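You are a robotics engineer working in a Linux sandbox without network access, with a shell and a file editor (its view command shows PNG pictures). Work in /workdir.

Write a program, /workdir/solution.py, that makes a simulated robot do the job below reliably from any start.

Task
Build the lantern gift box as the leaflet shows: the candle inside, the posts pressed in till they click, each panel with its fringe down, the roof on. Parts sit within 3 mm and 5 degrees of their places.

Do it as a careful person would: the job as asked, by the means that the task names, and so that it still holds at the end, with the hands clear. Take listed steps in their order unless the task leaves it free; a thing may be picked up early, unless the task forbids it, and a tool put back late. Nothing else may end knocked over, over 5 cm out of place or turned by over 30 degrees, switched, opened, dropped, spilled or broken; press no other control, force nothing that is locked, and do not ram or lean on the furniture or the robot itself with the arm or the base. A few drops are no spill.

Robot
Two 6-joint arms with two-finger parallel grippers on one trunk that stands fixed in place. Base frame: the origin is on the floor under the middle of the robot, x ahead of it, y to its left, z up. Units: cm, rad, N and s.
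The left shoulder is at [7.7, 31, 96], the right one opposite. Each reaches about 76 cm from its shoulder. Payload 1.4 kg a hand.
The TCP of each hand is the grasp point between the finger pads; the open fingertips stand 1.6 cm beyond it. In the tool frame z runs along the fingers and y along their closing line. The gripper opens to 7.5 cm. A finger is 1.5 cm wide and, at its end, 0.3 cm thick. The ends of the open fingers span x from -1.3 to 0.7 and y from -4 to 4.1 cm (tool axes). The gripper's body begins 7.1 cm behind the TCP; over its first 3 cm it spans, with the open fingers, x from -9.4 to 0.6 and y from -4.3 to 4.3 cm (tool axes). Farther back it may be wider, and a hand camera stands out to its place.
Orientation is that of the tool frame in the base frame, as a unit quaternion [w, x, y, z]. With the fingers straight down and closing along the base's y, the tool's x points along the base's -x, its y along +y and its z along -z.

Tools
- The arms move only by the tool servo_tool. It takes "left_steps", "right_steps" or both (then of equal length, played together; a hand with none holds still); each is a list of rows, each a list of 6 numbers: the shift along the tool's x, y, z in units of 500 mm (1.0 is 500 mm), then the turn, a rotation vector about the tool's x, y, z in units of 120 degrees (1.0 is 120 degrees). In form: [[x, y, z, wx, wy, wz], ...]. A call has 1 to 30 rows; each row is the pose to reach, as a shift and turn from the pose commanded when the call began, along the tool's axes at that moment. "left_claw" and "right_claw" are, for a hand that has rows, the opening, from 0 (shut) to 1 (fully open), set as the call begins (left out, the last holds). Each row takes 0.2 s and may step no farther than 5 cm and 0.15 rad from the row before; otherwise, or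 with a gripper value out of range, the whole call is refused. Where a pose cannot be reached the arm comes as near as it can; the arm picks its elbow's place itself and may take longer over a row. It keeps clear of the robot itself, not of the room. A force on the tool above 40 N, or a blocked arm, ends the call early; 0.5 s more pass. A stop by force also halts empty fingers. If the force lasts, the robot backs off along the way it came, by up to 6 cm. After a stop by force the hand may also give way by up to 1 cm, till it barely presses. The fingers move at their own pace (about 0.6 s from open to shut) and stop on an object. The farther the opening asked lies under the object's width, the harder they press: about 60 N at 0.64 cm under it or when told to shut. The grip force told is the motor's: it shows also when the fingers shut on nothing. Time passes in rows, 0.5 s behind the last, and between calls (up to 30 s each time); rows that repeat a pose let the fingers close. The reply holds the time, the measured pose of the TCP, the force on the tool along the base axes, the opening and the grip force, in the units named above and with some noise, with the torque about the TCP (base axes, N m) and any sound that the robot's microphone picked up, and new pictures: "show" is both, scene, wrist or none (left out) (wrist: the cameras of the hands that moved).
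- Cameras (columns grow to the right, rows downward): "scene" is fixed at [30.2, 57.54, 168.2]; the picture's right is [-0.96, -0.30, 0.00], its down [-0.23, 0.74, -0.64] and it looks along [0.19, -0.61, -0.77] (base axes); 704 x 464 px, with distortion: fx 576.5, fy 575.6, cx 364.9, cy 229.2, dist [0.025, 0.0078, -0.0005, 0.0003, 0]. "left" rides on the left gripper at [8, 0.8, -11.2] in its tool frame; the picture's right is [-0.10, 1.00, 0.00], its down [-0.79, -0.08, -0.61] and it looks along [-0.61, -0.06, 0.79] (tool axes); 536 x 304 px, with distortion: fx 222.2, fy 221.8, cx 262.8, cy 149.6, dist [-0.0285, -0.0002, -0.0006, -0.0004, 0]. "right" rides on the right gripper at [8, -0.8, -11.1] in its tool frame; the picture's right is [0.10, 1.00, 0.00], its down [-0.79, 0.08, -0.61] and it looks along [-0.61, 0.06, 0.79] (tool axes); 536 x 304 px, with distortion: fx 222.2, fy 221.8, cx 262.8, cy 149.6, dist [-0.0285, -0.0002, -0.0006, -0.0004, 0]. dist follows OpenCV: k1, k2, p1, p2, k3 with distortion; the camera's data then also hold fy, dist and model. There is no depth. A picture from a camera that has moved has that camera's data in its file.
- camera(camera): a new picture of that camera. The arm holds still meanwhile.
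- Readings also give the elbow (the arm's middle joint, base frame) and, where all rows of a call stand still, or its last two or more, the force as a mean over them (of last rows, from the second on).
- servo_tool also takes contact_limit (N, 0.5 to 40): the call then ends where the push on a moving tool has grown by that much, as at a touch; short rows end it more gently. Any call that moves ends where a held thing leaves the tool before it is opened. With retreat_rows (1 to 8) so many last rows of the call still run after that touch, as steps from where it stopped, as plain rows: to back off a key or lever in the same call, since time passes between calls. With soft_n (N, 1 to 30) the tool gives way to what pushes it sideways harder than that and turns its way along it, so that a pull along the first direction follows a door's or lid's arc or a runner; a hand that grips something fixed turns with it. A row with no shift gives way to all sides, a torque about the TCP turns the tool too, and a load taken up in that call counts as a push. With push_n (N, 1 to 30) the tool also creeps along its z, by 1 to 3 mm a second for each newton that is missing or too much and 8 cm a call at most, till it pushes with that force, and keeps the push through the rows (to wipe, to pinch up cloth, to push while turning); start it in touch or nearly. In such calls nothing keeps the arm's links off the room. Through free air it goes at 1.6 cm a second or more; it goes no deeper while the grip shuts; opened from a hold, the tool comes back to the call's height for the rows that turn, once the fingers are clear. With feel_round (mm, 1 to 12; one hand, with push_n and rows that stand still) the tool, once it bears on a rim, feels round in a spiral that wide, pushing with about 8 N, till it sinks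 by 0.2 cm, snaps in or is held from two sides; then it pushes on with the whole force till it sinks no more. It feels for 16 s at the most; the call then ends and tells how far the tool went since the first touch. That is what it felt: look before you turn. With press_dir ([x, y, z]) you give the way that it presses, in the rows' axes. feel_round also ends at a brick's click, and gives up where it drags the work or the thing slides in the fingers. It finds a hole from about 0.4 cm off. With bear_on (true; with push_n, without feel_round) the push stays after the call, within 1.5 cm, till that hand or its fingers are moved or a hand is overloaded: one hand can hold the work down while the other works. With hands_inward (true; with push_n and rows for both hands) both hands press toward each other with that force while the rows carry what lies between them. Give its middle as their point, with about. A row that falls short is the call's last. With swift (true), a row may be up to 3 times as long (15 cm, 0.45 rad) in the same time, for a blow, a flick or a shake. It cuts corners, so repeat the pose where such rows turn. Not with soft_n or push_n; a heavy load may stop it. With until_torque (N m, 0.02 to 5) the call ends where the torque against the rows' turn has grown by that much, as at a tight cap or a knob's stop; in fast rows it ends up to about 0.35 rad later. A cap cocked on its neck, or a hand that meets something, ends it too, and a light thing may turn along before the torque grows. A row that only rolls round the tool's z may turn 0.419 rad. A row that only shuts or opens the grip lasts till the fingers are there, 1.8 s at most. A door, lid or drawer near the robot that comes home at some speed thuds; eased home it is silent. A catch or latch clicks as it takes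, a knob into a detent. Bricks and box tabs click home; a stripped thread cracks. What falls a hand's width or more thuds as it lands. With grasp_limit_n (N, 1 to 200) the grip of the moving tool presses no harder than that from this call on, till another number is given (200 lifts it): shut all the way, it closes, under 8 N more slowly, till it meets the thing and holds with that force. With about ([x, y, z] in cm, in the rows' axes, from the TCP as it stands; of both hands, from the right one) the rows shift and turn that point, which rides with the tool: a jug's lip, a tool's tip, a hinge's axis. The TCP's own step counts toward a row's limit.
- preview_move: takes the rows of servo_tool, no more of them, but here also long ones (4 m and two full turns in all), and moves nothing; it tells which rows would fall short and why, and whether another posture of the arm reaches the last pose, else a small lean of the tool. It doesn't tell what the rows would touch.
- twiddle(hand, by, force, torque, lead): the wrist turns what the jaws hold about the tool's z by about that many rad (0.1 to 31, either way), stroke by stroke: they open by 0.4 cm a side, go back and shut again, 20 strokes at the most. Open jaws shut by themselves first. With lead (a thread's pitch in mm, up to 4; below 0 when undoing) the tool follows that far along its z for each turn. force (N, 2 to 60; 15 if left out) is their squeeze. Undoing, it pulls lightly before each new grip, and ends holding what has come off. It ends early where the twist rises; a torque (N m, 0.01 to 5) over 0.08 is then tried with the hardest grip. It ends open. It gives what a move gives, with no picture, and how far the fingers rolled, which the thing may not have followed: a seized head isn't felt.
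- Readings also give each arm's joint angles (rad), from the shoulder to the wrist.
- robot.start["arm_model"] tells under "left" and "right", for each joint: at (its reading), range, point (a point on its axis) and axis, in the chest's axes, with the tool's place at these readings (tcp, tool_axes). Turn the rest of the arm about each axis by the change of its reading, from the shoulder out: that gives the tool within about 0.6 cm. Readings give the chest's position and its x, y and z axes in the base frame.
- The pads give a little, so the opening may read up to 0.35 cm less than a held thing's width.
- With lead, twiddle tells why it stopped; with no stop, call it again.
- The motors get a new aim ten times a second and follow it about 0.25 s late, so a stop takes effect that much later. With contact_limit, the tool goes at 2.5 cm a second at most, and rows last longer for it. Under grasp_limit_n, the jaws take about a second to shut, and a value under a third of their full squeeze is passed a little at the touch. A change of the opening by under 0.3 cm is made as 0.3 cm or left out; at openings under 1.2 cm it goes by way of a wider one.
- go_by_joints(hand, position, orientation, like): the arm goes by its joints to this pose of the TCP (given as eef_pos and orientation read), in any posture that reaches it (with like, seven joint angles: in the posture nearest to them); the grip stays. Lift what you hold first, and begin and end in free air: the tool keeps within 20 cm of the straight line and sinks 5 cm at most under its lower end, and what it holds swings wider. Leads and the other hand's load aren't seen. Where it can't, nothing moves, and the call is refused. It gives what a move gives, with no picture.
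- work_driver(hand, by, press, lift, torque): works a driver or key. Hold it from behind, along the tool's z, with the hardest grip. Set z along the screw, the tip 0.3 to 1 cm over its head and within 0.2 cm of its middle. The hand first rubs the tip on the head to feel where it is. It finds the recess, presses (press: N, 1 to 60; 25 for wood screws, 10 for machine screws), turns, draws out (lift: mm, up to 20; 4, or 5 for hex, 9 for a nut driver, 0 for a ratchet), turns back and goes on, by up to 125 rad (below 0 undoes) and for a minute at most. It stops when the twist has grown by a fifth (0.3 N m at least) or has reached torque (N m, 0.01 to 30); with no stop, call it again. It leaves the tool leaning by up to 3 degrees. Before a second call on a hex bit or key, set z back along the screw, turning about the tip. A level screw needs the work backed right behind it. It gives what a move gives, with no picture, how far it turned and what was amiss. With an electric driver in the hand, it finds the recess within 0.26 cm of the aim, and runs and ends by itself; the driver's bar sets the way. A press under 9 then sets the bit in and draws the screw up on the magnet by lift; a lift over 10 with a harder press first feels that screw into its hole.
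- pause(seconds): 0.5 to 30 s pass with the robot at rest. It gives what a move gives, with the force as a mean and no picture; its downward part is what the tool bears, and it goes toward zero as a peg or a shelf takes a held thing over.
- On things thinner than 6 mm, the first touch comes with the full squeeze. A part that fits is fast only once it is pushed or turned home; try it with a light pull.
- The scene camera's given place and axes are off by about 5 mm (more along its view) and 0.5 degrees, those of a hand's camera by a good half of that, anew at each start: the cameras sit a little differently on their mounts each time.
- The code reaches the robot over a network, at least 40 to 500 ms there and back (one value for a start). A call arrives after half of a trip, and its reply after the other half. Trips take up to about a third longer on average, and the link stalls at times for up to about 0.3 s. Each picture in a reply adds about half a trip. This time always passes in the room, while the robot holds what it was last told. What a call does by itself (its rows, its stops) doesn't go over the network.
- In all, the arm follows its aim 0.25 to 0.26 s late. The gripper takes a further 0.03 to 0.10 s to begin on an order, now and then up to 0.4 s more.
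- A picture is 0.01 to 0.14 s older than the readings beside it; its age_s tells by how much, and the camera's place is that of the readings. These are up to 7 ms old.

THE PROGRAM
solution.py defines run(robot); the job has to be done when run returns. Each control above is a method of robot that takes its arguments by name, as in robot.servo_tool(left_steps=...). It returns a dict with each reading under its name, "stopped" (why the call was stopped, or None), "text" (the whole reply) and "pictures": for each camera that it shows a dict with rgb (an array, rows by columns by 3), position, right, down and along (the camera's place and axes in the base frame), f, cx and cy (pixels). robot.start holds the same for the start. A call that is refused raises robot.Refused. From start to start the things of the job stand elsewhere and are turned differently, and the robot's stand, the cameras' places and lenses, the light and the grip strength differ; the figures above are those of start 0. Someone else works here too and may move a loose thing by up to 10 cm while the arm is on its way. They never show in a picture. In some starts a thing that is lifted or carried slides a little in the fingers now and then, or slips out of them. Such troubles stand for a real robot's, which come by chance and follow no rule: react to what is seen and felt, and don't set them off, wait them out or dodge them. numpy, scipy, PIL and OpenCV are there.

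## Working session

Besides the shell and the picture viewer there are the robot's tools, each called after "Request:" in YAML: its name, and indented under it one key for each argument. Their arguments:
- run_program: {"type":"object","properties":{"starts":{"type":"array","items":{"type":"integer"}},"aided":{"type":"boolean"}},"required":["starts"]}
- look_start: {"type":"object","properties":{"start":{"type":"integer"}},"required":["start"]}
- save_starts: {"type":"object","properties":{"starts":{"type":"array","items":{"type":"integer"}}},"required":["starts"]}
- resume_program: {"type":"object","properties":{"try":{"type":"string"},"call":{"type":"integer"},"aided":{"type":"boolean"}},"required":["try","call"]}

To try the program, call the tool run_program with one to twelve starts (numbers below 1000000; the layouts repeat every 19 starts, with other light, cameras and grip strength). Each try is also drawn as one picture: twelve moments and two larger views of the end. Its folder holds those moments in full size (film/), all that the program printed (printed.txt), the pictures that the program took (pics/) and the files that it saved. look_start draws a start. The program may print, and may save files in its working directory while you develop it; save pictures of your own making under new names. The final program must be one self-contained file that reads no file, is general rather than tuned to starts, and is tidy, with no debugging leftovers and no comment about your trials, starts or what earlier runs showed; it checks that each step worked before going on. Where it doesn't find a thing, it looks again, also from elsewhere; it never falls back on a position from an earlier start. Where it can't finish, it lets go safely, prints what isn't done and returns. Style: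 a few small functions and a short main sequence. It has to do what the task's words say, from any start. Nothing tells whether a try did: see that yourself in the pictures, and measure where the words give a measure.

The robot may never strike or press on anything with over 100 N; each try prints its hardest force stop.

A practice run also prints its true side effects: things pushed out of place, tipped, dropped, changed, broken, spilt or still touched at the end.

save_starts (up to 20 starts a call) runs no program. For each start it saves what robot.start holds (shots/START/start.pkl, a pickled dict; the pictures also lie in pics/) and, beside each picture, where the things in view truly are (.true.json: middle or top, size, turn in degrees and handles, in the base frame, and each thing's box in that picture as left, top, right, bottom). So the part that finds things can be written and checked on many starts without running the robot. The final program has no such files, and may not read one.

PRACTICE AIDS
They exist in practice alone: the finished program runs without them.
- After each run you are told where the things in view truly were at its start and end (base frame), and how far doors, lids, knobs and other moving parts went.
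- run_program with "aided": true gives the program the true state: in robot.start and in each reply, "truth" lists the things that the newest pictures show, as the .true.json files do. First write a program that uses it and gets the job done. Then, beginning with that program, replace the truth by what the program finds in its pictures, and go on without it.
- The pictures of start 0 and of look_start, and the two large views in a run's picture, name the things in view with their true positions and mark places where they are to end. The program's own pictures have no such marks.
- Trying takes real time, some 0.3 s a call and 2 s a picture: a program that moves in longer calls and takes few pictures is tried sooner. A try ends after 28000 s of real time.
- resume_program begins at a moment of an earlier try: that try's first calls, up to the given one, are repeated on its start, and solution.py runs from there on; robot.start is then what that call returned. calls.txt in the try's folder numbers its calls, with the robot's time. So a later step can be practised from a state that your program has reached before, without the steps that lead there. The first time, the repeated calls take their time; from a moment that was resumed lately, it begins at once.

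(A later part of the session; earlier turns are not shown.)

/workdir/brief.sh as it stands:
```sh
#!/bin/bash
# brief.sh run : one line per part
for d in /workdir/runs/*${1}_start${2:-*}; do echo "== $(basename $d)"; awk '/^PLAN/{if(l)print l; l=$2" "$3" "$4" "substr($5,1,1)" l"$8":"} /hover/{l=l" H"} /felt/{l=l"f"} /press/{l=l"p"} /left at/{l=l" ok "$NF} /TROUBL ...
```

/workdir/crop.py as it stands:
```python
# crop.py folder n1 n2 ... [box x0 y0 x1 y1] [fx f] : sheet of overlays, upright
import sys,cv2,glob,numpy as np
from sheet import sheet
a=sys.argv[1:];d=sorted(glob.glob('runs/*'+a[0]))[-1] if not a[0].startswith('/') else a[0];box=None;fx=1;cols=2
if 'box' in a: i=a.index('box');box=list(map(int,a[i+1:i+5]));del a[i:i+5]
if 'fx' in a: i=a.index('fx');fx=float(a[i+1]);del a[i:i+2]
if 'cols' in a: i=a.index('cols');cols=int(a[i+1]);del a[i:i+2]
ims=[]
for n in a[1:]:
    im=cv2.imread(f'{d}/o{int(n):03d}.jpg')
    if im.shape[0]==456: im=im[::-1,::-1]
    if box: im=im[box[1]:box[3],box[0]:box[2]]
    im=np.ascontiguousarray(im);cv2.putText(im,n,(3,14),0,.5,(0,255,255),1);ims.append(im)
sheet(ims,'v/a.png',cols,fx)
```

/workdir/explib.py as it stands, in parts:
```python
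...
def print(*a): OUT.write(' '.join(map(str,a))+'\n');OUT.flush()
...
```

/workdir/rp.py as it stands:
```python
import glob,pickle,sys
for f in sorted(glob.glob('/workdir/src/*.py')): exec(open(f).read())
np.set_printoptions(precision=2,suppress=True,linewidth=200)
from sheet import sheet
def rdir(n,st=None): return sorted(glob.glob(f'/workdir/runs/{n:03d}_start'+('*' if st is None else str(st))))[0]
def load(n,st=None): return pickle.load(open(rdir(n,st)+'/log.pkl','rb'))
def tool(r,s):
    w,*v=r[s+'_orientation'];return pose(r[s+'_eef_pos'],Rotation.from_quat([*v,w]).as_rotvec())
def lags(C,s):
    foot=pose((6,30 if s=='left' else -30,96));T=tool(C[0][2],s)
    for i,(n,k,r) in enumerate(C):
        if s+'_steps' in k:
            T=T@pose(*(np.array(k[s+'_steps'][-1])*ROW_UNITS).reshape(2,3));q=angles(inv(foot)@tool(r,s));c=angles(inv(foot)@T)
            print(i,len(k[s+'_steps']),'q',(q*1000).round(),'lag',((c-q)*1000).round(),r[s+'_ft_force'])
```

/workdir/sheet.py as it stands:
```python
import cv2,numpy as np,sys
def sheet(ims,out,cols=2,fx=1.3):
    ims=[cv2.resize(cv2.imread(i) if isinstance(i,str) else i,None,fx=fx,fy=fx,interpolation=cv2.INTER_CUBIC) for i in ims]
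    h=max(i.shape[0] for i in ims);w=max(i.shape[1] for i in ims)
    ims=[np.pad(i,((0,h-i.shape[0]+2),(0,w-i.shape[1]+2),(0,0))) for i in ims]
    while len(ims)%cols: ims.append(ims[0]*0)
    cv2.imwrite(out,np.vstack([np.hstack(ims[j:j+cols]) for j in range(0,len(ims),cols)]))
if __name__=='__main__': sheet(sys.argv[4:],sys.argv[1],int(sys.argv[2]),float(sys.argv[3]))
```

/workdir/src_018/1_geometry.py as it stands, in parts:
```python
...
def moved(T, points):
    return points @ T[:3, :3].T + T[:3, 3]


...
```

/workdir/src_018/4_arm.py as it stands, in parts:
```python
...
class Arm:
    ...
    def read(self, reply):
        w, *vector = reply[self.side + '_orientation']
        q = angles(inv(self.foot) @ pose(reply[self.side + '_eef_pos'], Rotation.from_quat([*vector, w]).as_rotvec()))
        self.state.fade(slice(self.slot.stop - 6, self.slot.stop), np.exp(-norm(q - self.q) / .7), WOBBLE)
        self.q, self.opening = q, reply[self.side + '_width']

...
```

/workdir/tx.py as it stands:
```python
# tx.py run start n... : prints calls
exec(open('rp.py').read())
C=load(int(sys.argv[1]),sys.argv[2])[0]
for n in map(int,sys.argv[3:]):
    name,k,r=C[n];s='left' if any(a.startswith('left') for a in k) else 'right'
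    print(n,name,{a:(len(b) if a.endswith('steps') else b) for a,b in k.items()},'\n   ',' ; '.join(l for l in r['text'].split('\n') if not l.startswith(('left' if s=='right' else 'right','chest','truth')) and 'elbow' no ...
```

Request:
run_program:
  starts: [79,80,82,84,86,87,90,92,93,94,95,96]
  aided: true

```text
start 79: the program ran to its end; ended at 613 s after 318 calls; force stops 0; side effects: none; picture: runs/019_start79/film.png
truly, at the start (base frame, cm): lantern base middle [48.5, 5.6, 75.2], turned -27.0 degrees; battery candle middle [46.8, 43.7, 76.8], turned 23.0 degrees; lantern panel middle [54.4, 26.7, 79.6], turned -109.0 degrees; lantern panel middle [57.9, 25.5, 79.6], turned -109.0 degrees; lantern panel middle [61.4, 24.3, 79.6], turned -109.0 degrees; lantern panel middle [65.0, 23.2, 79.6], turned -109.0 degrees; lantern roof middle [57.0, -40.3, 77.5], turned 70.0 degrees; lantern post middle [48.9, -16.2, 80.5], turned -76.0 degrees; lantern post middle [54.3, -14.8, 80.5], turned -76.0 degrees; lantern post middle [50.2, -21.6, 80.5], turned -76.0 degrees; lantern post middle [55.6, -20.3, 80.5], turned -76.0 degrees; post stand middle [52.2, -18.2, 75.1], turned -76.0 degrees; yellow gift soap middle [49.0, 71.5, 75.6], turned 0.0 degrees; panel rack middle [59.7, 24.9, 75.2], turned -109.0 degrees
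truly, at the end (base frame, cm): lantern base middle [36.1, -0.1, 75.2], turned 0.0 degrees; battery candle middle [36.1, -0.2, 78.5], turned -69.0 degrees; lantern panel middle [36.0, 4.5, 81.2], turned 180.0 degrees; lantern panel middle [31.5, -0.1, 81.2], turned 89.0 degrees; lantern panel middle [36.0, -4.8, 81.2], turned 180.0 degrees; lantern panel middle [40.6, -0.2, 81.2], turned 90.0 degrees; lantern roof middle [36.1, -0.2, 89.1], turned 90.0 degrees; lantern post middle [31.5, 4.5, 80.7], turned -1.0 degrees; lantern post middle [40.7, 4.4, 80.7], turned -1.0 degrees; lantern post middle [31.5, -4.7, 80.7], turned 0.0 degrees; lantern post middle [40.7, -4.8, 80.7], turned -90.0 degrees
truly, parts that move: red gift tray right inner wall turns from 90 (shut) to 0 (open) degrees: 0 at the start, 0 to 0 on the way, 0 at the end; red gift tray right wall top turns from 90 (shut) to 0 (open) degrees: 0 at the start, 0 to 0 on the way, 0 at the end; red gift tray right outer wall turns from 90 (shut) to 0 (open) degrees: 0 at the start, 0 to 0 on the way, 0 at the end

start 80: the program ran to its end; ended at 576 s after 299 calls; force stops 0; side effects: none; picture: runs/019_start80/film.png
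truly, at the start (base frame, cm): lantern base middle [53.3, 7.0, 75.2], turned -91.0 degrees; battery candle middle [45.0, 33.2, 76.8], turned -163.0 degrees; lantern panel middle [35.6, 21.9, 79.6], turned -80.0 degrees; lantern panel middle [39.2, 22.6, 79.6], turned -80.0 degrees; lantern panel middle [42.8, 23.2, 79.6], turned -80.0 degrees; lantern panel middle [46.5, 23.9, 79.6], turned -80.0 degrees; lantern roof middle [54.3, -31.2, 77.5], turned -178.0 degrees; lantern post middle [48.8, -5.8, 80.5], turned -115.0 degrees; lantern post middle [53.9, -8.2, 80.5], turned -115.0 degrees; lantern post middle [46.4, -10.9, 80.5], turned -115.0 degrees; lantern post middle [51.5, -13.2, 80.5], turned -115.0 degrees; panel rack middle [41.0, 22.9, 75.2], turned -80.0 degrees; yellow gift soap middle [39.0, 76.5, 75.6], turned 0.0 degrees
truly, at the end (base frame, cm): lantern base middle [34.1, 0.2, 75.2], turned -90.0 degrees; battery candle middle [34.1, 0.2, 78.5], turned -132.0 degrees; lantern panel middle [34.2, 4.8, 81.2], turned 0.0 degrees; lantern panel middle [29.5, 0.2, 81.2], turned -90.0 degrees; lantern panel middle [34.1, -4.4, 81.2], turned 0.0 degrees; lantern panel middle [38.8, 0.2, 81.2], turned -90.0 degrees; lantern roof middle [34.2, 0.2, 89.1], turned -90.0 degrees; lantern post middle [29.5, 4.8, 80.7], turned -90.0 degrees; lantern post middle [29.5, -4.4, 80.7], turned -90.0 degrees; lantern post middle [38.7, 4.8, 80.7], turned -91.0 degrees; lantern post middle [38.7, -4.4, 80.7], turned -90.0 degrees; yellow gift soap middle [39.0, 76.5, 75.6], turned 0.0 degrees; panel rack middle [41.3, 23.0, 75.2], turned -79.0 degrees

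start 82: the program ran to its end; ended at 600 s after 284 calls; force stops 0; side effects: none; picture: runs/019_start82/film.png
truly, at the start (base frame, cm): lantern base middle [45.1, 3.5, 75.2], turned 140.0 degrees; battery candle middle [48.6, 32.2, 76.8], turned 41.0 degrees; lantern panel middle [41.9, 19.9, 79.6], turned -87.0 degrees; lantern panel middle [45.6, 20.1, 79.6], turned -87.0 degrees; lantern panel middle [49.3, 20.3, 79.6], turned -87.0 degrees; lantern panel middle [53.0, 20.5, 79.6], turned -87.0 degrees; lantern roof middle [43.9, -30.1, 77.5], turned 76.0 degrees; lantern post middle [46.5, -11.9, 80.5], turned -83.0 degrees; lantern post middle [52.0, -11.3, 80.5], turned -83.0 degrees; lantern post middle [47.1, -17.5, 80.5], turned -83.0 degrees; lantern post middle [52.7, -16.8, 80.5], turned -83.0 degrees; yellow gift soap middle [39.0, 71.5, 75.6], turned 0.0 degrees; panel rack middle [47.5, 20.2, 75.2], turned -87.0 degrees
truly, at the end (base frame, cm): lantern base middle [36.9, 1.4, 75.2], turned 89.0 degrees; battery candle middle [36.9, 1.5, 78.5], turned 9.0 degrees; lantern panel middle [36.9, 6.0, 81.2], turned -1.0 degrees; lantern panel middle [32.3, 1.5, 81.2], turned -90.0 degrees; lantern panel middle [36.8, -3.2, 81.2], turned -1.0 degrees; lantern panel middle [41.5, 1.4, 81.2], turned -91.0 degrees; lantern roof middle [37.0, 1.4, 89.1], turned 89.0 degrees; lantern post middle [32.4, 6.1, 80.7], turned 0.0 degrees; lantern post middle [41.6, 6.0, 80.7], turned 0.0 degrees; lantern post middle [32.3, -3.1, 80.7], turned -1.0 degrees; lantern post middle [41.5, -3.2, 80.7], turned -90.0 degrees; yellow gift soap middle [39.0, 71.5, 75.6], turned 0.0 degrees
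truly, parts that move: red gift tray right inner wall turns from 90 (shut) to 0 (open) degrees: 0 at the start, 0 to 0 on the way, 0 at the end; red gift tray right front ear turns from 90 (shut) to 0 (open) degrees: 0 at the start, 0 to 0 on the way, 0 at the end; red gift tray right wall top turns from 90 (shut) to 0 (open) degrees: 0 at the start, 0 to 0 on the way, 0 at the end

start 84: the program ran to its end; ended at 600 s after 284 calls; force stops 0; side effects: none; picture: runs/019_start84/film.png
truly, at the start (base frame, cm): lantern base middle [44.2, 1.3, 75.2], turned -114.0 degrees; battery candle middle [51.0, 45.1, 76.8], turned 46.0 degrees; lantern panel middle [41.8, 23.4, 79.6], turned -125.0 degrees; lantern panel middle [44.8, 21.3, 79.6], turned -125.0 degrees; lantern panel middle [47.9, 19.1, 79.6], turned -125.0 degrees; lantern panel middle [50.9, 17.0, 79.6], turned -125.0 degrees; lantern roof middle [45.3, -32.1, 77.5], turned 0.0 degrees; lantern post middle [50.4, -12.5, 80.5], turned -87.0 degrees; lantern post middle [56.0, -12.2, 80.5], turned -87.0 degrees; lantern post middle [50.7, -18.1, 80.5], turned -87.0 degrees; lantern post middle [56.3, -17.8, 80.5], turned -87.0 degrees; yellow gift soap middle [39.0, 71.5, 75.6], turned 0.0 degrees; post stand middle [53.3, -15.2, 75.1], turned -87.0 degrees; panel rack middle [46.3, 20.2, 75.2], turned -125.0 degrees; red gift tray right inner wall middle [37.0, 81.7, 74.1], turned to 0.0 degrees (shut 90.0, open 0.0)
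truly, at the end (base frame, cm): lantern base middle [35.8, 0.4, 75.2], turned -90.0 degrees; battery candle middle [35.8, 0.4, 78.5], turned -18.0 degrees; lantern panel middle [31.1, 0.4, 81.2], turned 90.0 degrees; lantern panel middle [35.8, -4.2, 81.2], turned -180.0 degrees; lantern panel middle [40.4, 0.4, 81.2], turned 90.0 degrees; lantern panel middle [35.7, 5.0, 81.2], turned -180.0 degrees; lantern roof middle [35.8, 0.4, 89.1], turned 90.0 degrees; lantern post middle [40.4, 5.0, 80.7], turned -90.0 degrees; lantern post middle [31.2, -4.2, 80.7], turned 1.0 degrees; lantern post middle [40.4, -4.2, 80.7], turned -90.0 degrees; lantern post middle [31.2, 5.0, 80.7], turned 1.0 degrees
truly, parts that move: red gift tray right inner wall turns from 90 (shut) to 0 (open) degrees: 0 at the start, 0 to 0 on the way, 0 at the end; red gift tray right front ear turns from 90 (shut) to 0 (open) degrees: 0 at the start, 0 to 0 on the way, 0 at the end; red gift tray right wall top turns from 90 (shut) to 0 (open) degrees: 0 at the start, 0 to 0 on the way, 0 at the end; red gift tray right back ear turns from 90 (shut) to 0 (open) degrees: 0 at the start, 0 to 0 on the way, 0 at the end

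start 86: the program ran to its end; ended at 592 s after 291 calls; force stops 0; side effects: none; picture: runs/019_start86/film.png
truly, at the start (base frame, cm): lantern base middle [52.0, 9.5, 75.2], turned 33.0 degrees; battery candle middle [51.0, 46.1, 76.8], turned -34.0 degrees; lantern panel middle [44.0, 29.2, 79.6], turned -105.0 degrees; lantern panel middle [47.6, 28.3, 79.6], turned -105.0 degrees; lantern panel middle [51.1, 27.3, 79.6], turned -105.0 degrees; lantern panel middle [54.7, 26.4, 79.6], turned -105.0 degrees; lantern roof middle [60.2, -33.5, 77.5], turned 65.0 degrees; lantern post middle [47.1, -6.9, 80.5], turned -76.0 degrees; lantern post middle [52.5, -5.6, 80.5], turned -76.0 degrees; lantern post middle [48.4, -12.3, 80.5], turned -76.0 degrees; lantern post middle [53.8, -11.0, 80.5], turned -76.0 degrees; panel rack middle [49.3, 27.8, 75.2], turned -105.0 degrees; yellow gift soap middle [44.0, 76.5, 75.6], turned 0.0 degrees
truly, at the end (base frame, cm): lantern base middle [32.7, -0.1, 75.2], turned 0.0 degrees; battery candle middle [32.7, 0.0, 78.5], turned -120.0 degrees; lantern panel middle [32.7, 4.5, 81.2], turned -180.0 degrees; lantern panel middle [28.1, 0.0, 81.2], turned 90.0 degrees; lantern panel middle [32.7, -4.7, 81.2], turned 180.0 degrees; lantern panel middle [37.3, 0.0, 81.2], turned 90.0 degrees; lantern roof middle [32.8, -0.1, 89.1], turned 90.0 degrees; lantern post middle [37.3, 4.5, 80.7], turned -91.0 degrees; lantern post middle [28.1, -4.7, 80.7], turned 1.0 degrees; lantern post middle [28.1, 4.5, 80.7], turned 0.0 degrees; lantern post middle [37.3, -4.7, 80.7], turned -89.0 degrees; panel rack middle [49.2, 27.9, 75.2], turned -106.0 degrees
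truly, parts that move: red gift tray right inner wall turns from 90 (shut) to 0 (open) degrees: 0 at the start, 0 to 0 on the way, 0 at the end

start 87: the program ran to its end; ended at 677 s after 330 calls; force stops 0; side effects: none; picture: runs/019_start87/film.png
truly, at the start (base frame, cm): lantern base middle [54.2, 4.1, 75.2], turned -51.0 degrees; battery candle middle [47.8, 47.0, 76.8], turned 62.0 degrees; lantern panel middle [40.3, 21.3, 79.6], turned -68.0 degrees; lantern panel middle [43.7, 22.7, 79.6], turned -68.0 degrees; lantern panel middle [47.1, 24.1, 79.6], turned -68.0 degrees; lantern panel middle [50.6, 25.4, 79.6], turned -68.0 degrees; lantern roof middle [57.5, -36.6, 77.5], turned 99.0 degrees; lantern post middle [49.6, -10.6, 80.5], turned -98.0 degrees; lantern post middle [55.1, -11.3, 80.5], turned -98.0 degrees; lantern post middle [48.8, -16.1, 80.5], turned -98.0 degrees; lantern post middle [54.4, -16.9, 80.5], turned -98.0 degrees; panel rack middle [45.4, 23.4, 75.2], turned -68.0 degrees; post stand middle [52.0, -13.7, 75.1], turned -98.0 degrees
truly, at the end (base frame, cm): lantern base middle [36.3, 0.0, 75.2], turned -91.0 degrees; battery candle middle [36.4, 0.0, 78.5], turned -30.0 degrees; lantern panel middle [36.3, 4.6, 81.2], turned -1.0 degrees; lantern panel middle [31.7, 0.0, 81.2], turned -91.0 degrees; lantern panel middle [36.2, -4.7, 81.2], turned 0.0 degrees; lantern panel middle [40.9, 0.0, 81.2], turned -90.0 degrees; lantern roof middle [36.3, 0.0, 89.1], turned 180.0 degrees; lantern post middle [40.9, 4.5, 80.7], turned 179.0 degrees; lantern post middle [31.6, -4.6, 80.7], turned 0.0 degrees; lantern post middle [31.7, 4.6, 80.7], turned -1.0 degrees; lantern post middle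 [40.8, -4.7, 80.7], turned -91.0 degrees; yellow gift soap middle [39.0, 71.5, 75.6], turned 0.0 degrees; red gift tray right inner wall middle [37.0, 81.7, 74.1], turned to 0.0 degrees (shut 90.0, open 0.0); panel rack middle [45.0, 23.3, 75.2], turned -68.0 degrees; red gift tray right front ear middle [27.4, 87.0, 74.1], turned to 0.0 degrees (shut 90.0, open 0.0); red gift tray right wall top middle [37.0, 84.5, 74.1], turned to 0.0 degrees (shut 90.0, open 0.0)
truly, parts that move: red gift tray right inner wall turns from 90 (shut) to 0 (open) degrees: 0 at the start, 0 to 0 on the way, 0 at the end; red gift tray right front ear turns from 90 (shut) to 0 (open) degrees: 0 at the start, 0 to 0 on the way, 0 at the end; red gift tray right wall top turns from 90 (shut) to 0 (open) degrees: 0 at the start, 0 to 0 on the way, 0 at the end; red gift tray right outer wall turns from 90 (shut) to 0 (open) degrees: 0 at the start, 0 to 0 on the way, 0 at the end; red gift tray right back ear turns from 90 (shut) to 0 (open) degrees: 0 at the start, 0 to 0 on the way, 0 at the end

start 90: the program ran to its end; ended at 703 s after 309 calls; force stops 0; side effects: none; picture: runs/019_start90/film.png
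truly, at the start (base frame, cm): lantern base middle [52.0, 9.1, 75.2], turned -173.0 degrees; battery candle middle [68.2, 34.4, 76.8], turned -138.0 degrees; lantern panel middle [47.4, 31.7, 79.6], turned -118.0 degrees; lantern panel middle [50.6, 29.9, 79.6], turned -118.0 degrees; lantern panel middle [53.9, 28.2, 79.6], turned -118.0 degrees; lantern panel middle [57.2, 26.4, 79.6], turned -118.0 degrees; lantern roof middle [52.6, -26.3, 77.5], turned -46.0 degrees; lantern post middle [50.3, -6.6, 80.5], turned -80.0 degrees; lantern post middle [55.8, -5.7, 80.5], turned -80.0 degrees; lantern post middle [51.2, -12.2, 80.5], turned -80.0 degrees; lantern post middle [56.7, -11.2, 80.5], turned -80.0 degrees; post stand middle [53.5, -8.9, 75.1], turned -80.0 degrees; panel rack middle [52.3, 29.1, 75.2], turned -118.0 degrees; yellow gift soap middle [44.0, 76.5, 75.6], turned 0.0 degrees
truly, at the end (base frame, cm): lantern base middle [35.0, 0.7, 75.2], turned -180.0 degrees; battery candle middle [35.1, 0.8, 78.5], turned 160.0 degrees; lantern panel middle [34.9, 5.4, 81.2], turned -180.0 degrees; lantern panel middle [30.4, 0.7, 81.2], turned 90.0 degrees; lantern panel middle [35.0, -3.9, 81.2], turned -180.0 degrees; lantern panel middle [39.6, 0.7, 81.2], turned 90.0 degrees; lantern roof middle [35.0, 0.7, 89.1], turned 0.0 degrees; lantern post middle [39.6, 5.4, 80.7], turned 0.0 degrees; lantern post middle [39.6, -3.8, 80.7], turned 0.0 degrees; lantern post middle [30.4, 5.3, 80.7], turned 0.0 degrees; lantern post middle [30.4, -3.9, 80.7], turned 0.0 degrees

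start 92: the program ran to its end; ended at 767 s after 372 calls; force stops 0; side effects: none; picture: runs/019_start92/film.png
truly, at the start (base frame, cm): lantern base middle [48.8, -3.4, 75.2], turned -25.0 degrees; battery candle middle [50.1, 33.9, 76.8], turned -12.0 degrees; lantern panel middle [51.6, 18.1, 79.6], turned -104.0 degrees; lantern panel middle [55.2, 17.2, 79.6], turned -104.0 degrees; lantern panel middle [58.8, 16.3, 79.6], turned -104.0 degrees; lantern panel middle [62.4, 15.3, 79.6], turned -104.0 degrees; lantern roof middle [50.6, -39.0, 77.5], turned -29.0 degrees; lantern post middle [48.4, -16.6, 80.5], turned -92.0 degrees; lantern post middle [54.0, -16.7, 80.5], turned -92.0 degrees; lantern post middle [48.3, -22.2, 80.5], turned -92.0 degrees; lantern post middle [53.8, -22.3, 80.5], turned -92.0 degrees; yellow gift soap middle [39.0, 66.5, 75.6], turned 0.0 degrees; red gift tray right inner wall middle [37.0, 76.7, 74.1], turned to 0.0 degrees (shut 90.0, open 0.0); red gift tray right wall top middle [37.0, 79.5, 74.1], turned to 0.0 degrees (shut 90.0, open 0.0); panel rack middle [57.0, 16.7, 75.2], turned -104.0 degrees; red gift tray right front ear middle [27.4, 82.0, 74.1], turned to 0.0 degrees (shut 90.0, open 0.0)
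truly, at the end (base frame, cm): lantern base middle [36.0, 0.2, 75.2], turned 0.0 degrees; battery candle middle [36.0, 0.3, 78.5], turned -39.0 degrees; lantern panel middle [36.0, 4.8, 81.2], turned 0.0 degrees; lantern panel middle [31.5, 0.2, 81.2], turned -90.0 degrees; lantern panel middle [36.0, -4.4, 81.2], turned -180.0 degrees; lantern panel middle [40.6, 0.3, 81.2], turned -90.0 degrees; lantern roof middle [36.0, 0.2, 89.1], turned 1.0 degrees; lantern post middle [40.6, 4.8, 80.7], turned -89.0 degrees; lantern post middle [31.4, -4.4, 80.7], turned 0.0 degrees; lantern post middle [40.6, -4.4, 80.7], turned -180.0 degrees; lantern post middle [31.4, 4.8, 80.7], turned 1.0 degrees; yellow gift soap middle [39.0, 66.5, 75.6], turned 0.0 degrees; red gift tray right inner wall middle [37.0, 76.7, 74.1], turned to 0.0 degrees (shut 90.0, open 0.0); red gift tray right front ear middle [27.4, 82.0, 74.1], turned to 0.0 degrees (shut 90.0, open 0.0); red gift tray right wall top middle [37.0, 79.5, 74.1], turned to 0.0 degrees (shut 90.0, open 0.0); red gift tray right outer wall middle [37.0, 82.3, 74.1], turned to 0.0 degrees (shut 90.0, open 0.0)
truly, parts that move: red gift tray right inner wall turns from 90 (shut) to 0 (open) degrees: 0 at the start, 0 to 0 on the way, 0 at the end; red gift tray right wall top turns from 90 (shut) to 0 (open) degrees: 0 at the start, 0 to 0 on the way, 0 at the end; red gift tray right front ear turns from 90 (shut) to 0 (open) degrees: 0 at the start, 0 to 0 on the way, 0 at the end; red gift tray right outer wall turns from 90 (shut) to 0 (open) degrees: 0 at the start, 0 to 0 on the way, 0 at the end

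start 93: the program ran to its end; ended at 634 s after 328 calls; force stops 0; side effects: none; picture: runs/019_start93/film.png
truly, at the start (base frame, cm): lantern base middle [52.6, 0.9, 75.2], turned 176.0 degrees; battery candle middle [37.4, 26.8, 76.8], turned -2.0 degrees; lantern panel middle [52.0, 16.0, 79.6], turned -69.0 degrees; lantern panel middle [55.5, 17.3, 79.6], turned -69.0 degrees; lantern panel middle [58.9, 18.6, 79.6], turned -69.0 degrees; lantern panel middle [62.4, 20.0, 79.6], turned -69.0 degrees; lantern roof middle [41.0, -38.8, 77.5], turned -151.0 degrees; lantern post middle [45.7, -14.4, 80.5], turned -103.0 degrees; lantern post middle [51.2, -15.7, 80.5], turned -103.0 degrees; lantern post middle [44.4, -19.8, 80.5], turned -103.0 degrees; lantern post middle [49.9, -21.1, 80.5], turned -103.0 degrees; yellow gift soap middle [39.0, 66.5, 75.6], turned 0.0 degrees; red gift tray right inner wall middle [37.0, 76.7, 74.1], turned to 0.0 degrees (shut 90.0, open 0.0); red gift tray right wall top middle [37.0, 79.5, 74.1], turned to 0.0 degrees (shut 90.0, open 0.0); panel rack middle [57.2, 18.0, 75.2], turned -69.0 degrees; red gift tray right front ear middle [27.4, 82.0, 74.1], turned to 0.0 degrees (shut 90.0, open 0.0)
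truly, at the end (base frame, cm): lantern base middle [36.4, -0.3, 75.2], turned 90.0 degrees; battery candle middle [36.4, -0.4, 78.5], turned -65.0 degrees; lantern panel middle [41.1, -0.3, 81.2], turned -91.0 degrees; lantern panel middle [36.4, 4.3, 81.2], turned -1.0 degrees; lantern panel middle [31.8, -0.3, 81.2], turned -91.0 degrees; lantern panel middle [36.4, -4.9, 81.2], turned 0.0 degrees; lantern roof middle [36.5, -0.3, 89.1], turned -90.0 degrees; lantern post middle [31.8, 4.3, 80.7], turned 0.0 degrees; lantern post middle [41.0, 4.2, 80.7], turned -89.0 degrees; lantern post middle [31.8, -4.9, 80.7], turned -1.0 degrees; lantern post middle [41.0, -4.9, 80.7], turned -91.0 degrees; yellow gift soap middle [39.0, 66.5, 75.6], turned 0.0 degrees; red gift tray right inner wall middle [37.0, 76.7, 74.1], turned to 0.0 degrees (shut 90.0, open 0.0); red gift tray right front ear middle [27.4, 82.0, 74.1], turned to 0.0 degrees (shut 90.0, open 0.0); red gift tray right wall top middle [37.0, 79.5, 74.1], turned to 0.0 degrees (shut 90.0, open 0.0); red gift tray right outer wall middle [37.0, 82.3, 74.1], turned to 0.0 degrees (shut 90.0, open 0.0)
truly, parts that move: red gift tray right inner wall turns from 90 (shut) to 0 (open) degrees: 0 at the start, 0 to 0 on the way, 0 at the end; red gift tray right wall top turns from 90 (shut) to 0 (open) degrees: 0 at the start, 0 to 0 on the way, 0 at the end; red gift tray right front ear turns from 90 (shut) to 0 (open) degrees: 0 at the start, 0 to 0 on the way, 0 at the end; red gift tray right outer wall turns from 90 (shut) to 0 (open) degrees: 0 at the start, 0 to 0 on the way, 0 at the end

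start 94: the program ran to its end; ended at 576 s after 271 calls; force stops 0; side effects: none; picture: runs/019_start94/film.png
truly, at the start (base frame, cm): lantern base middle [68.0, -7.3, 75.2], turned -85.0 degrees; battery candle middle [51.5, -11.9, 76.8], turned 79.0 degrees; lantern panel middle [45.8, 10.9, 79.6], turned -74.0 degrees; lantern panel middle [49.4, 11.9, 79.6], turned -74.0 degrees; lantern panel middle [52.9, 12.9, 79.6], turned -74.0 degrees; lantern panel middle [56.5, 13.8, 79.6], turned -74.0 degrees; lantern roof middle [60.1, -44.7, 77.5], turned -171.0 degrees; lantern post middle [45.5, -23.4, 80.5], turned -59.0 degrees; lantern post middle [50.3, -20.5, 80.5], turned -59.0 degrees; lantern post middle [48.3, -28.2, 80.5], turned -59.0 degrees; lantern post middle [53.2, -25.4, 80.5], turned -59.0 degrees; yellow gift soap middle [49.0, 61.5, 75.6], turned 0.0 degrees; red gift tray right inner wall middle [47.0, 71.7, 74.1], turned to 0.0 degrees (shut 90.0, open 0.0); red gift tray right front ear middle [37.4, 77.0, 74.1], turned to 0.0 degrees (shut 90.0, open 0.0); panel rack middle [51.1, 12.4, 75.2], turned -74.0 degrees; red gift tray right wall top middle [47.0, 74.5, 74.1], turned to 0.0 degrees (shut 90.0, open 0.0)
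truly, at the end (base frame, cm): lantern base middle [35.9, 0.4, 75.2], turned 0.0 degrees; battery candle middle [36.0, 0.3, 78.5], turned 116.0 degrees; lantern panel middle [31.3, 0.4, 81.2], turned -90.0 degrees; lantern panel middle [35.8, -4.3, 81.2], turned 0.0 degrees; lantern panel middle [40.5, 0.3, 81.2], turned -90.0 degrees; lantern panel middle [35.8, 5.0, 81.2], turned 0.0 degrees; lantern roof middle [35.9, 0.3, 89.1], turned -90.0 degrees; lantern post middle [40.5, -4.2, 80.7], turned -89.0 degrees; lantern post middle [40.5, 5.0, 80.7], turned -1.0 degrees; lantern post middle [31.3, -4.2, 80.7], turned 0.0 degrees; lantern post middle [31.3, 5.0, 80.7], turned 0.0 degrees
truly, parts that move: red gift tray right inner wall turns from 90 (shut) to 0 (open) degrees: 0 at the start, 0 to 0 on the way, 0 at the end; red gift tray right front ear turns from 90 (shut) to 0 (open) degrees: 0 at the start, 0 to 0 on the way, 0 at the end; red gift tray right wall top turns from 90 (shut) to 0 (open) degrees: 0 at the start, 0 to 0 on the way, 0 at the end; red gift tray right outer wall turns from 90 (shut) to 0 (open) degrees: 0 at the start, 0 to 0 on the way, 0 at the end

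start 95: the program ran to its end; ended at 197 s after 87 calls; force stops 0; side effects: none; picture: runs/019_start95/film.png
truly, at the start (base frame, cm): lantern base middle [44.3, 1.0, 75.2], turned -176.0 degrees; battery candle middle [67.0, 26.8, 76.8], turned -160.0 degrees; lantern panel middle [46.0, 23.7, 79.6], turned -121.0 degrees; lantern panel middle [49.2, 21.8, 79.6], turned -121.0 degrees; lantern panel middle [52.3, 19.8, 79.6], turned -121.0 degrees; lantern panel middle [55.5, 17.9, 79.6], turned -121.0 degrees; lantern roof middle [55.3, -38.9, 77.5], turned 16.0 degrees; lantern post middle [48.0, -12.9, 80.5], turned -98.0 degrees; lantern post middle [53.5, -13.7, 80.5], turned -98.0 degrees; lantern post middle [47.2, -18.5, 80.5], turned -98.0 degrees; lantern post middle [52.7, -19.3, 80.5], turned -98.0 degrees; panel rack middle [50.8, 20.8, 75.2], turned -121.0 degrees; yellow gift soap middle [49.0, 71.5, 75.6], turned 0.0 degrees
truly, at the end (base frame, cm): lantern base middle [36.3, 1.0, 75.2], turned -180.0 degrees; battery candle middle [37.5, 24.7, 76.8], turned -159.0 degrees; lantern panel middle [46.2, 23.2, 79.7], turned -120.0 degrees; lantern panel middle [49.4, 21.4, 79.6], turned -120.0 degrees; lantern panel middle [52.6, 19.5, 79.6], turned -120.0 degrees; lantern panel middle [55.9, 17.7, 79.6], turned -120.0 degrees; lantern roof middle [55.3, -38.9, 77.5], turned 16.0 degrees; lantern post middle [48.0, -12.9, 80.5], turned -98.0 degrees; lantern post middle [53.5, -13.7, 80.5], turned -98.0 degrees; lantern post middle [47.2, -18.5, 80.5], turned -98.0 degrees; lantern post middle [52.7, -19.3, 80.5], turned -98.0 degrees; yellow gift soap middle [49.0, 71.5, 75.6], turned 0.0 degrees
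Stopped: the candle is not between the fingers. Not done: roof, candle, post, post, post, post, panel, panel, panel, panel.

start 96: the program ran to its end; ended at 595 s after 315 calls; force stops 0; side effects: none; picture: runs/019_start96/film.png
truly, at the start (base frame, cm): lantern base middle [47.3, 4.0, 75.2], turned -139.0 degrees; battery candle middle [33.2, 13.7, 76.8], turned 5.0 degrees; lantern panel middle [49.0, 25.6, 79.6], turned -111.0 degrees; lantern panel middle [52.4, 24.3, 79.6], turned -111.0 degrees; lantern panel middle [55.9, 22.9, 79.6], turned -111.0 degrees; lantern panel middle [59.3, 21.6, 79.6], turned -111.0 degrees; lantern roof middle [48.3, -41.7, 77.5], turned -37.0 degrees; lantern post middle [48.2, -15.8, 80.5], turned -113.0 degrees; lantern post middle [53.4, -18.0, 80.5], turned -113.0 degrees; lantern post middle [46.1, -21.0, 80.5], turned -113.0 degrees; lantern post middle [51.2, -23.2, 80.5], turned -113.0 degrees; yellow gift soap middle [39.0, 71.5, 75.6], turned 0.0 degrees; panel rack middle [54.2, 23.6, 75.2], turned -111.0 degrees; red gift tray right inner wall middle [37.0, 81.7, 74.1], turned to 0.0 degrees (shut 90.0, open 0.0); post stand middle [49.7, -19.5, 75.1], turned -113.0 degrees
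truly, at the end (base frame, cm): lantern base middle [36.5, -1.7, 75.2], turned 180.0 degrees; battery candle middle [36.6, -1.7, 78.5], turned 3.0 degrees; lantern panel middle [41.1, -1.7, 81.2], turned 89.0 degrees; lantern panel middle [36.5, 2.9, 81.2], turned 180.0 degrees; lantern panel middle [31.8, -1.6, 81.2], turned 90.0 degrees; lantern panel middle [36.4, -6.3, 81.2], turned 180.0 degrees; lantern roof middle [36.5, -1.7, 89.1], turned 0.0 degrees; lantern post middle [31.9, 2.9, 80.7], turned -1.0 degrees; lantern post middle [41.1, 2.9, 80.7], turned -90.0 degrees; lantern post middle [31.9, -6.3, 80.7], turned 1.0 degrees; lantern post middle [41.1, -6.3, 80.7], turned -91.0 degrees; red gift tray right inner wall middle [37.0, 81.7, 74.1], turned to 0.0 degrees (shut 90.0, open 0.0); red gift tray right front ear middle [27.4, 87.0, 74.1], turned to 0.0 degrees (shut 90.0, open 0.0)
truly, parts that move: red gift tray right inner wall turns from 90 (shut) to 0 (open) degrees: 0 at the start, 0 to 0 on the way, 0 at the end; red gift tray right front ear turns from 90 (shut) to 0 (open) degrees: 0 at the start, 0 to 0 on the way, 0 at the end; red gift tray right wall top turns from 90 (shut) to 0 (open) degrees: 0 at the start, 0 to 0 on the way, 0 at the end
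```

```bash
cd /workdir; ./brief.sh 019 | cut -c1-700; python3 ev.py 19 | cut -c1-130
```

```text
== 019_start79
16 t41 base l l10:|36 t80 candle l l10: H ok 0.85|62 t125 post r l15: Hf ok 0.97|88 t182 post r l15: Hf ok 0.90|114 t232 post r l15: Hf ok 0.99|134 t274 post r l15: Hf ok 1.00|SHIFT rack [-9.47  3.2   0.  ]|176 t358 panel l l10: H ok 0.85|197 t395 panel l l15: H ok 0.90|225 t447 panel l l20: H H ok 0.90|SHIFT rack [ 6.23 -2.21 -0.  ]|267 t522 panel l l10: H ok 0.97|289 t557 roof r l15: H ok 0.85|calls 319 clock None cpu 51.68|
== 019_start80
16 t39 base l l15:|36 t79 candle l l10: H ok 0.82|61 t125 post r l15: Hf ok 0.94|84 t174 post r l20: Hf ok 0.99|105 t214 post r l15: Hf ok 0.99|131 t266 post r l25: Hp ok 1.00|157 t309 panel l l10: H ok 0.91|180 t361 panel l l10: H H ok 0.82|207 t407 panel l l15: H ok 0.97|230 t448 panel l l15: H H H ok 0.77|266 t510 roof r l10: H ok 0.91|calls 300 clock None cpu 57.48|
== 019_start82
16 t43 base l l10:|36 t88 candle l l10: H ok 0.81|61 t139 post r l15: Hp ok 0.94|87 t195 post r l15: Hppp ok 0.97|112 t244 post r l15: Hpp ok 0.91|136 t288 post r l15: Hf ok 1.00|161 t337 panel l l10: H ok 0.88|185 t396 panel l l10: H ok 0.97|209 t443 panel l l15: H ok 0.97|231 t487 panel l l15: H ok 0.82|255 t535 roof r l10: H ok 0.84|calls 285 clock None cpu 53.15|
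== 019_start84
16 t44 base l l10:|36 t86 candle l l10: H ok 0.95|60 t134 post r l15: Hf ok 0.95|84 t188 post r l20: Hpp ok 0.98|111 t241 post r l15: Hf ok 0.99|132 t287 post r l20: Hpp ok 0.99|154 t328 panel l l10: H ok 0.97|183 t394 panel l l20: H ok 0.94|208 t444 panel l l15: H ok 0.89|230 t487 panel l l10: H ok 0.94|254 t535 roof r l10: H ok 0.96|calls 285 clock None cpu 43.87|
== 019_start86
16 t40 base l l10:|36 t82 candle l l10: H ok 0.86|61 t129 post r l15: Hf ok 0.99|88 t192 post r l15: Hf ok 0.99|110 t239 post r l20: Hpp ok 0.99|136 t285 post r l25: Hpp ok 1.00|160 t327 panel l l10: H ok 0.97|183 t377 panel l l10: H ok 0.97|207 t425 panel l l15: H ok 0.94|230 t470 panel l l15: H ok 1.00|252 t513 roof r l25:|TROUBLE the roof has moved|260 t535 roof r l30: H ok 0.82|calls 292 clock None cpu 46.71|
== 019_start87
16 t43 base l l10:|36 t86 candle l l10: H ok 0.94|57 t127 post r l15: Hf ok 0.97|85 t198 post r l15: Hf ok 0.98|107 t240 post r l20: Hpp ok 0.96|132 t286 post r l25: Hp ok 1.00|153 t323 panel l l10: H H ok 1.00|186 t395 panel l l10: H ok 1.00|210 t441 panel l l20: H ok 0.97|233 t487 panel l l15: H H H ok 0.81|274 t563 roof r l15:|   ! 289 stopped in row 5 (right hand): the held thing left the tool; the commanded pose is now the measured one {'stopped in row |TROUBLE the roof slipped out|294 t0 roof r l20: H ok 0.92|calls 331 clock None cpu 55.59|
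== 019_start90
16 t46 base l l10:|36 t90 candle l l50:|53 t129 candle l l10: H H ok 0.85|81 t182 post r l15: Hf ok 0.98|108 t250 post r l15: Hf ok 0.98|132 t305 post r l30: Hf ok 1.00|154 t351 post r l25: Hf ok 0.98|177 t406 panel l l10: H ok 0.97|200 t462 panel l l10: H ok 0.97|225 t516 panel l l15: H ok 0.97|250 t570 panel l l30: H H ok 0.85|281 t637 roof r l10: H ok 0.93|calls 310 clock None cpu 51.10|
== 019_start92
16 t41 base r l10:|34 t72 candle l l10: H ok 0.84|59 t127 post r l15: Hpp ok 0.99|87 t185 post r l15: Hf ok 0.97|109 t230 post r l15: Hf Hf Hpp ok 0.99|154 t338 post r l20: Hf Hf ok 0.98|SHIFT rack [-7.77  1.92  0.  ]|203 t451 panel l l10: H ok 0.86|SHIFT rack [-1.94  0.48 -0.  ]|242 t520 panel l l20: H ok 0.93|272 t578 panel l l15: H ok 0.97|SHIFT rack [ 5.09 -1.29 -0.  ]|320 t664 panel l l10: H ok 0.94|344 t707 roof r l10: H ok 0.82|calls 373 clock None cpu 58.84|
== 019_start93
16 t40 base l l15:|36 t83 candle l l10: H ok 0.83|57 t121 post r l15: Hpp ok 0.99|83 t173 post r l15: Hf ok 0.99|107 t221 post r l15: Hppp ok 0.97|132 t264 post r l15: Hf ok 0.98|SHIFT rack [-3.74 -1.42  0.  ]|169 t344 panel l l10: H H ok 0.84|SHIFT rack [-3.75 -1.4   0.  ]|212 t421 panel l l15: H ok 0.89|236 t463 panel l l25: H ok 0.83|SHIFT rack [ 3.07  1.23 -0.  ]|277 t537 panel l l15: H ok 0.59|300 t576 roof r l10: H ok 0.87|calls 329 clock None cpu 58.52|
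== 019_start94
16 t44 base r l50:|35 t83 candle r l10: H ok 0.87|61 t133 post r l15: Hf ok 0.98|85 t185 post r l15: Hf ok 0.97|107 t233 post r l15: Hf ok 0.97|127 t275 post r l15: Hppp ok 0.98|153 t325 panel l l10: H ok 0.95|176 t379 panel l l15: H ok 0.91|198 t424 panel l l20: H ok 0.72|219 t466 panel l l30: H ok 0.94|239 t506 roof r l25: H ok 0.86|calls 272 clock None cpu 51.72|
== 019_start95
16 t45 base l l10:|36 t90 candle l l45:|55 t133 candle l l10:|TROUBLE the candle is not between the fingers|65 t152 candle l l10:|TROUBLE the candle is not between the fingers|75 t171 candle l l10:|TROUBLE the candle is not between the fingers|calls 88 clock None cpu 22.59|
== 019_start96
16 t40 base l l10:|36 t79 candle l l10: H ok 0.86|57 t114 post r l15: Hf ok 0.97|83 t175 post r l15: Hf ok 0.97|107 t223 post r l15: Hf ok 0.99|131 t267 post r l15: Hpp ok 1.00|SHIFT rack [-5.59  2.18  0.  ]|173 t341 panel l l10: H ok 0.91|194 t376 panel l l10: H ok 0.97|217 t419 panel l l25: H H ok 0.88|SHIFT rack [ 2.29 -0.99 -0.  ]|256 t485 panel l l25: H H ok 0.66|284 t532 roof r l10: H ok 0.87|calls 316 clock None cpu 51.92|
019_start79
    MOVED panel rack 171-172 [59.7 24.9]->[51.8 27.8] yaw -109.0->-109.0
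019_start80
    slide candle 53 [ 0.12  0.    0.46 -0.01 -2.63 -0.14]
019_start82
019_start84
    slide candle 50 [-0.01 -0.01  0.5   0.08 -0.8  -0.03]
    slide panel 200 [ 0.19  0.    0.37 -0.1  -1.01 -0.02]
019_start86
    MOVED lantern roof 255-256 [ 60.2 -33.5]->[ 61.8 -38.5] yaw 65.0->66.0
019_start87
    LEFT 289
    slide post 76 [-0.14  0.   -0.44 -0.03 -0.38  0.03]
    slide panel 169 [ 0.15  0.01  0.48 -0.05 -2.47  0.04]
    slide panel 252 [ 0.19  0.01  0.59  0.08 -1.88 -0.16]
019_start90
    slide candle 78 [-0.11  0.02  0.16 -0.07 -2.18 -0.26]
    slide roof 294 [ 0.18 -0.02 -0.05  1.2  -1.07  6.29]
019_start92
    MOVED panel rack 198-199 [57.  16.7]->[50.6 18.2] yaw -104.0->-104.0
    slide panel 332 [ 0.18  0.    0.39  0.   -0.73  0.26]
019_start93
    MOVED panel rack 164-165 [57.2 18. ]->[54.6 16.9] yaw -69.0->-69.0
    MOVED panel rack 207-208 [54.5 16.9]->[52.3 15.9] yaw -69.0->-70.0
019_start94
    slide base 27 [ 0.02  0.   -0.01 -0.15 -3.18 -0.09]
019_start95
019_start96
    MOVED panel rack 168-169 [54.1 23.6]->[50.1 25.3] yaw -111.0->-111.0
    slide post 75 [-0.19  0.   -0.57 -0.07 -0.27  0.  ]
```

```bash
cd /workdir && sed -n '/PLAN 3/,$p' runs/019_start95/out.txt | cut -c1-170
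```

```text
PLAN 36 t90 candle left 0.65 lean 45 [66.78 25.86] [36. 24.]
  look 39 l ra1.00 ca0.84
  settle 41 x2 0.14
  look 42 l ra1.00 ca0.83
  settle 43 x1 0.05
  look 44 l ra1.00 ca0.82
  look 46 l ra1.00 ca0.56
  took candle 3.98 [-0.15  0.12 -0.16 -0.31 -0.01 -0.24]
    trials [0.64 0.68]
  look 49 l ra1.00 ca0.64 held [ 0.   -0.   -0.02 -0.03 -0.06  0.03]
  settle 51 x1 0.39
  look 55 l ba0.76 st0.96 ra0.94 ca0.79
PLAN 55 t133 candle left 0.16 lean 10 [37.07 23.88] [36.04 -0.  ]
  look 58 l ba0.95 st0.99 ra0.97 ca0.96
  settle 59 x1 0.24
  look 60 l ba0.97 st0.97 ra0.98 ca0.92
  look 62 l ba0.95 st0.90 ra0.95 ca0.88
TROUBLE the candle is not between the fingers
  look 65 l ba0.99 st1.00 ra0.95 ca0.94
PLAN 65 t152 candle left 0.16 lean 10 [37.15 23.84] [36.03  0.02]
  look 68 l ba0.98 st0.97 ra0.97 ca0.92
  settle 69 x1 0.10
  look 70 l ba0.95 st0.97 ra0.98 ca0.92
  look 72 l ba0.94 st0.96 ra0.88 ca0.96
TROUBLE the candle is not between the fingers
  look 75 l ba0.99 st1.00 ra0.92 ca0.95
PLAN 75 t171 candle left 0.16 lean 10 [37.06 23.82] [35.96  0.03]
  look 78 l ba0.95 st0.99 ra0.90 ca0.93
  settle 79 x1 0.09
  look 80 l ba0.96 st0.92 ra0.98 ca0.90
  look 82 l ba0.95 st0.96 ra0.95 ca0.82
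TROUBLE the candle is not between the fingers
  look 85 l ba0.99 st1.00 ra0.98 ca0.97
  look 87 s ba0.92 st0.99 ra0.95 ro0.92 ca0.77
calls 88 clock None cpu 22.59
```

```bash
cd /workdir && python3 tx.py 19 95 60 61 62 | cut -c1-520; python3 crop.py 019_start95 60 62 fx 0.7; python3 - <<'E'
exec(open('rp.py').read())
C,S,N=load(19,95)
for n,cam,arms,things in S:
    if n in (58,60,62,70,72,80,82):
        T=arms[0][1];c=[t[1] for t in things if t[0]=='candle'][0]
        print(n,T[:3,3],T[:3,2],T[:3,1],'candle',c[:3,3],'in tool',moved(inv(T),c[:3,3]+3.1*Z))
E
```

```text
60 servo_tool {'left_steps': 1, 'show': 'wrist'} 
    clock: 143.9 ; left_eef_pos: [37.53, 24.57, 82.2] ; left_ft_force: [0.0, 0.0, 1.3] ; left_mean force: [0.48, 0.47, 0.51] ; left_wrist_torque: [-0.03, 0.01, -0.01] ; left_width: 6.48 ; left_grip_force: 0.1 ; left_joint angles: [0.161, 0.375, 0.0, 2.019, 0.597, 1.592, 0.15] ; left joints allow a turn about the tool's z of: [2.269, -1.92]
61 servo_tool {'left_steps': 5} 
    clock: 146.3 ; left_eef_pos: [38.22, 24.35, 78.25] ; left_ft_force: [-2.3, 0.1, 6.6] ; left_wrist_torque: [-0.3, -0.6, -0.07] ; left_width: 6.48 ; left_grip_force: 0.1 ; left_joint angles: [0.155, 0.471, 0.0, 2.07, 0.422, 1.573, 0.143] ; left joints allow a turn about the tool's z of: [2.269, -1.92]
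62 servo_tool {'left_steps': 1, 'show': 'wrist'} 
    clock: 147.3 ; left_eef_pos: [38.2, 24.33, 78.24] ; left_ft_force: [-2.2, 0.1, 7.0] ; left_mean force: [-2.74, 0.3, 7.13] ; left_wrist_torque: [-0.27, -0.58, -0.03] ; left_width: 6.48 ; left_grip_force: 0.1 ; left_joint angles: [0.155, 0.471, 0.0, 2.07, 0.422, 1.573, 0.141] ; left joints allow a turn about the tool's z of: [2.269, -1.92]
58 [37.22 23.78 82.39] [ 0.19 -0.   -0.98] [ 0.01  1.   -0.  ] candle [37.13 23.84 74.  ] in tool [1.08 0.06 5.18]
60 [37.29 23.7  82.16] [ 0.18  0.   -0.98] [0.01 1.   0.  ] candle [37.16 23.83 74.  ] in tool [1.06 0.1  4.95]
62 [37.95 23.33 78.26] [ 0.21 -0.02 -0.98] [ 0.02  1.   -0.02] candle [37.13 23.83 74.  ] in tool [1.06 0.5  0.95]
70 [37.16 23.98 82.12] [ 0.17 -0.01 -0.99] [ 0.02  1.   -0.  ] candle [37.13 23.8  74.  ] in tool [ 0.86 -0.15  4.94]
72 [38.32 23.36 78.26] [ 0.22 -0.02 -0.97] [ 0.03  1.   -0.02] candle [37.11 23.82 74.  ] in tool [1.45 0.44 0.85]
80 [37.02 23.91 82.16] [ 0.18 -0.01 -0.98] [ 0.03  1.   -0.  ] candle [37.02 23.82 74.  ] in tool [ 0.91 -0.08  4.98]
82 [37.9  23.37 78.08] [ 0.21 -0.02 -0.98] [ 0.03  1.   -0.01] candle [36.99 23.82 74.  ] in tool [1.11 0.44 0.76]
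```

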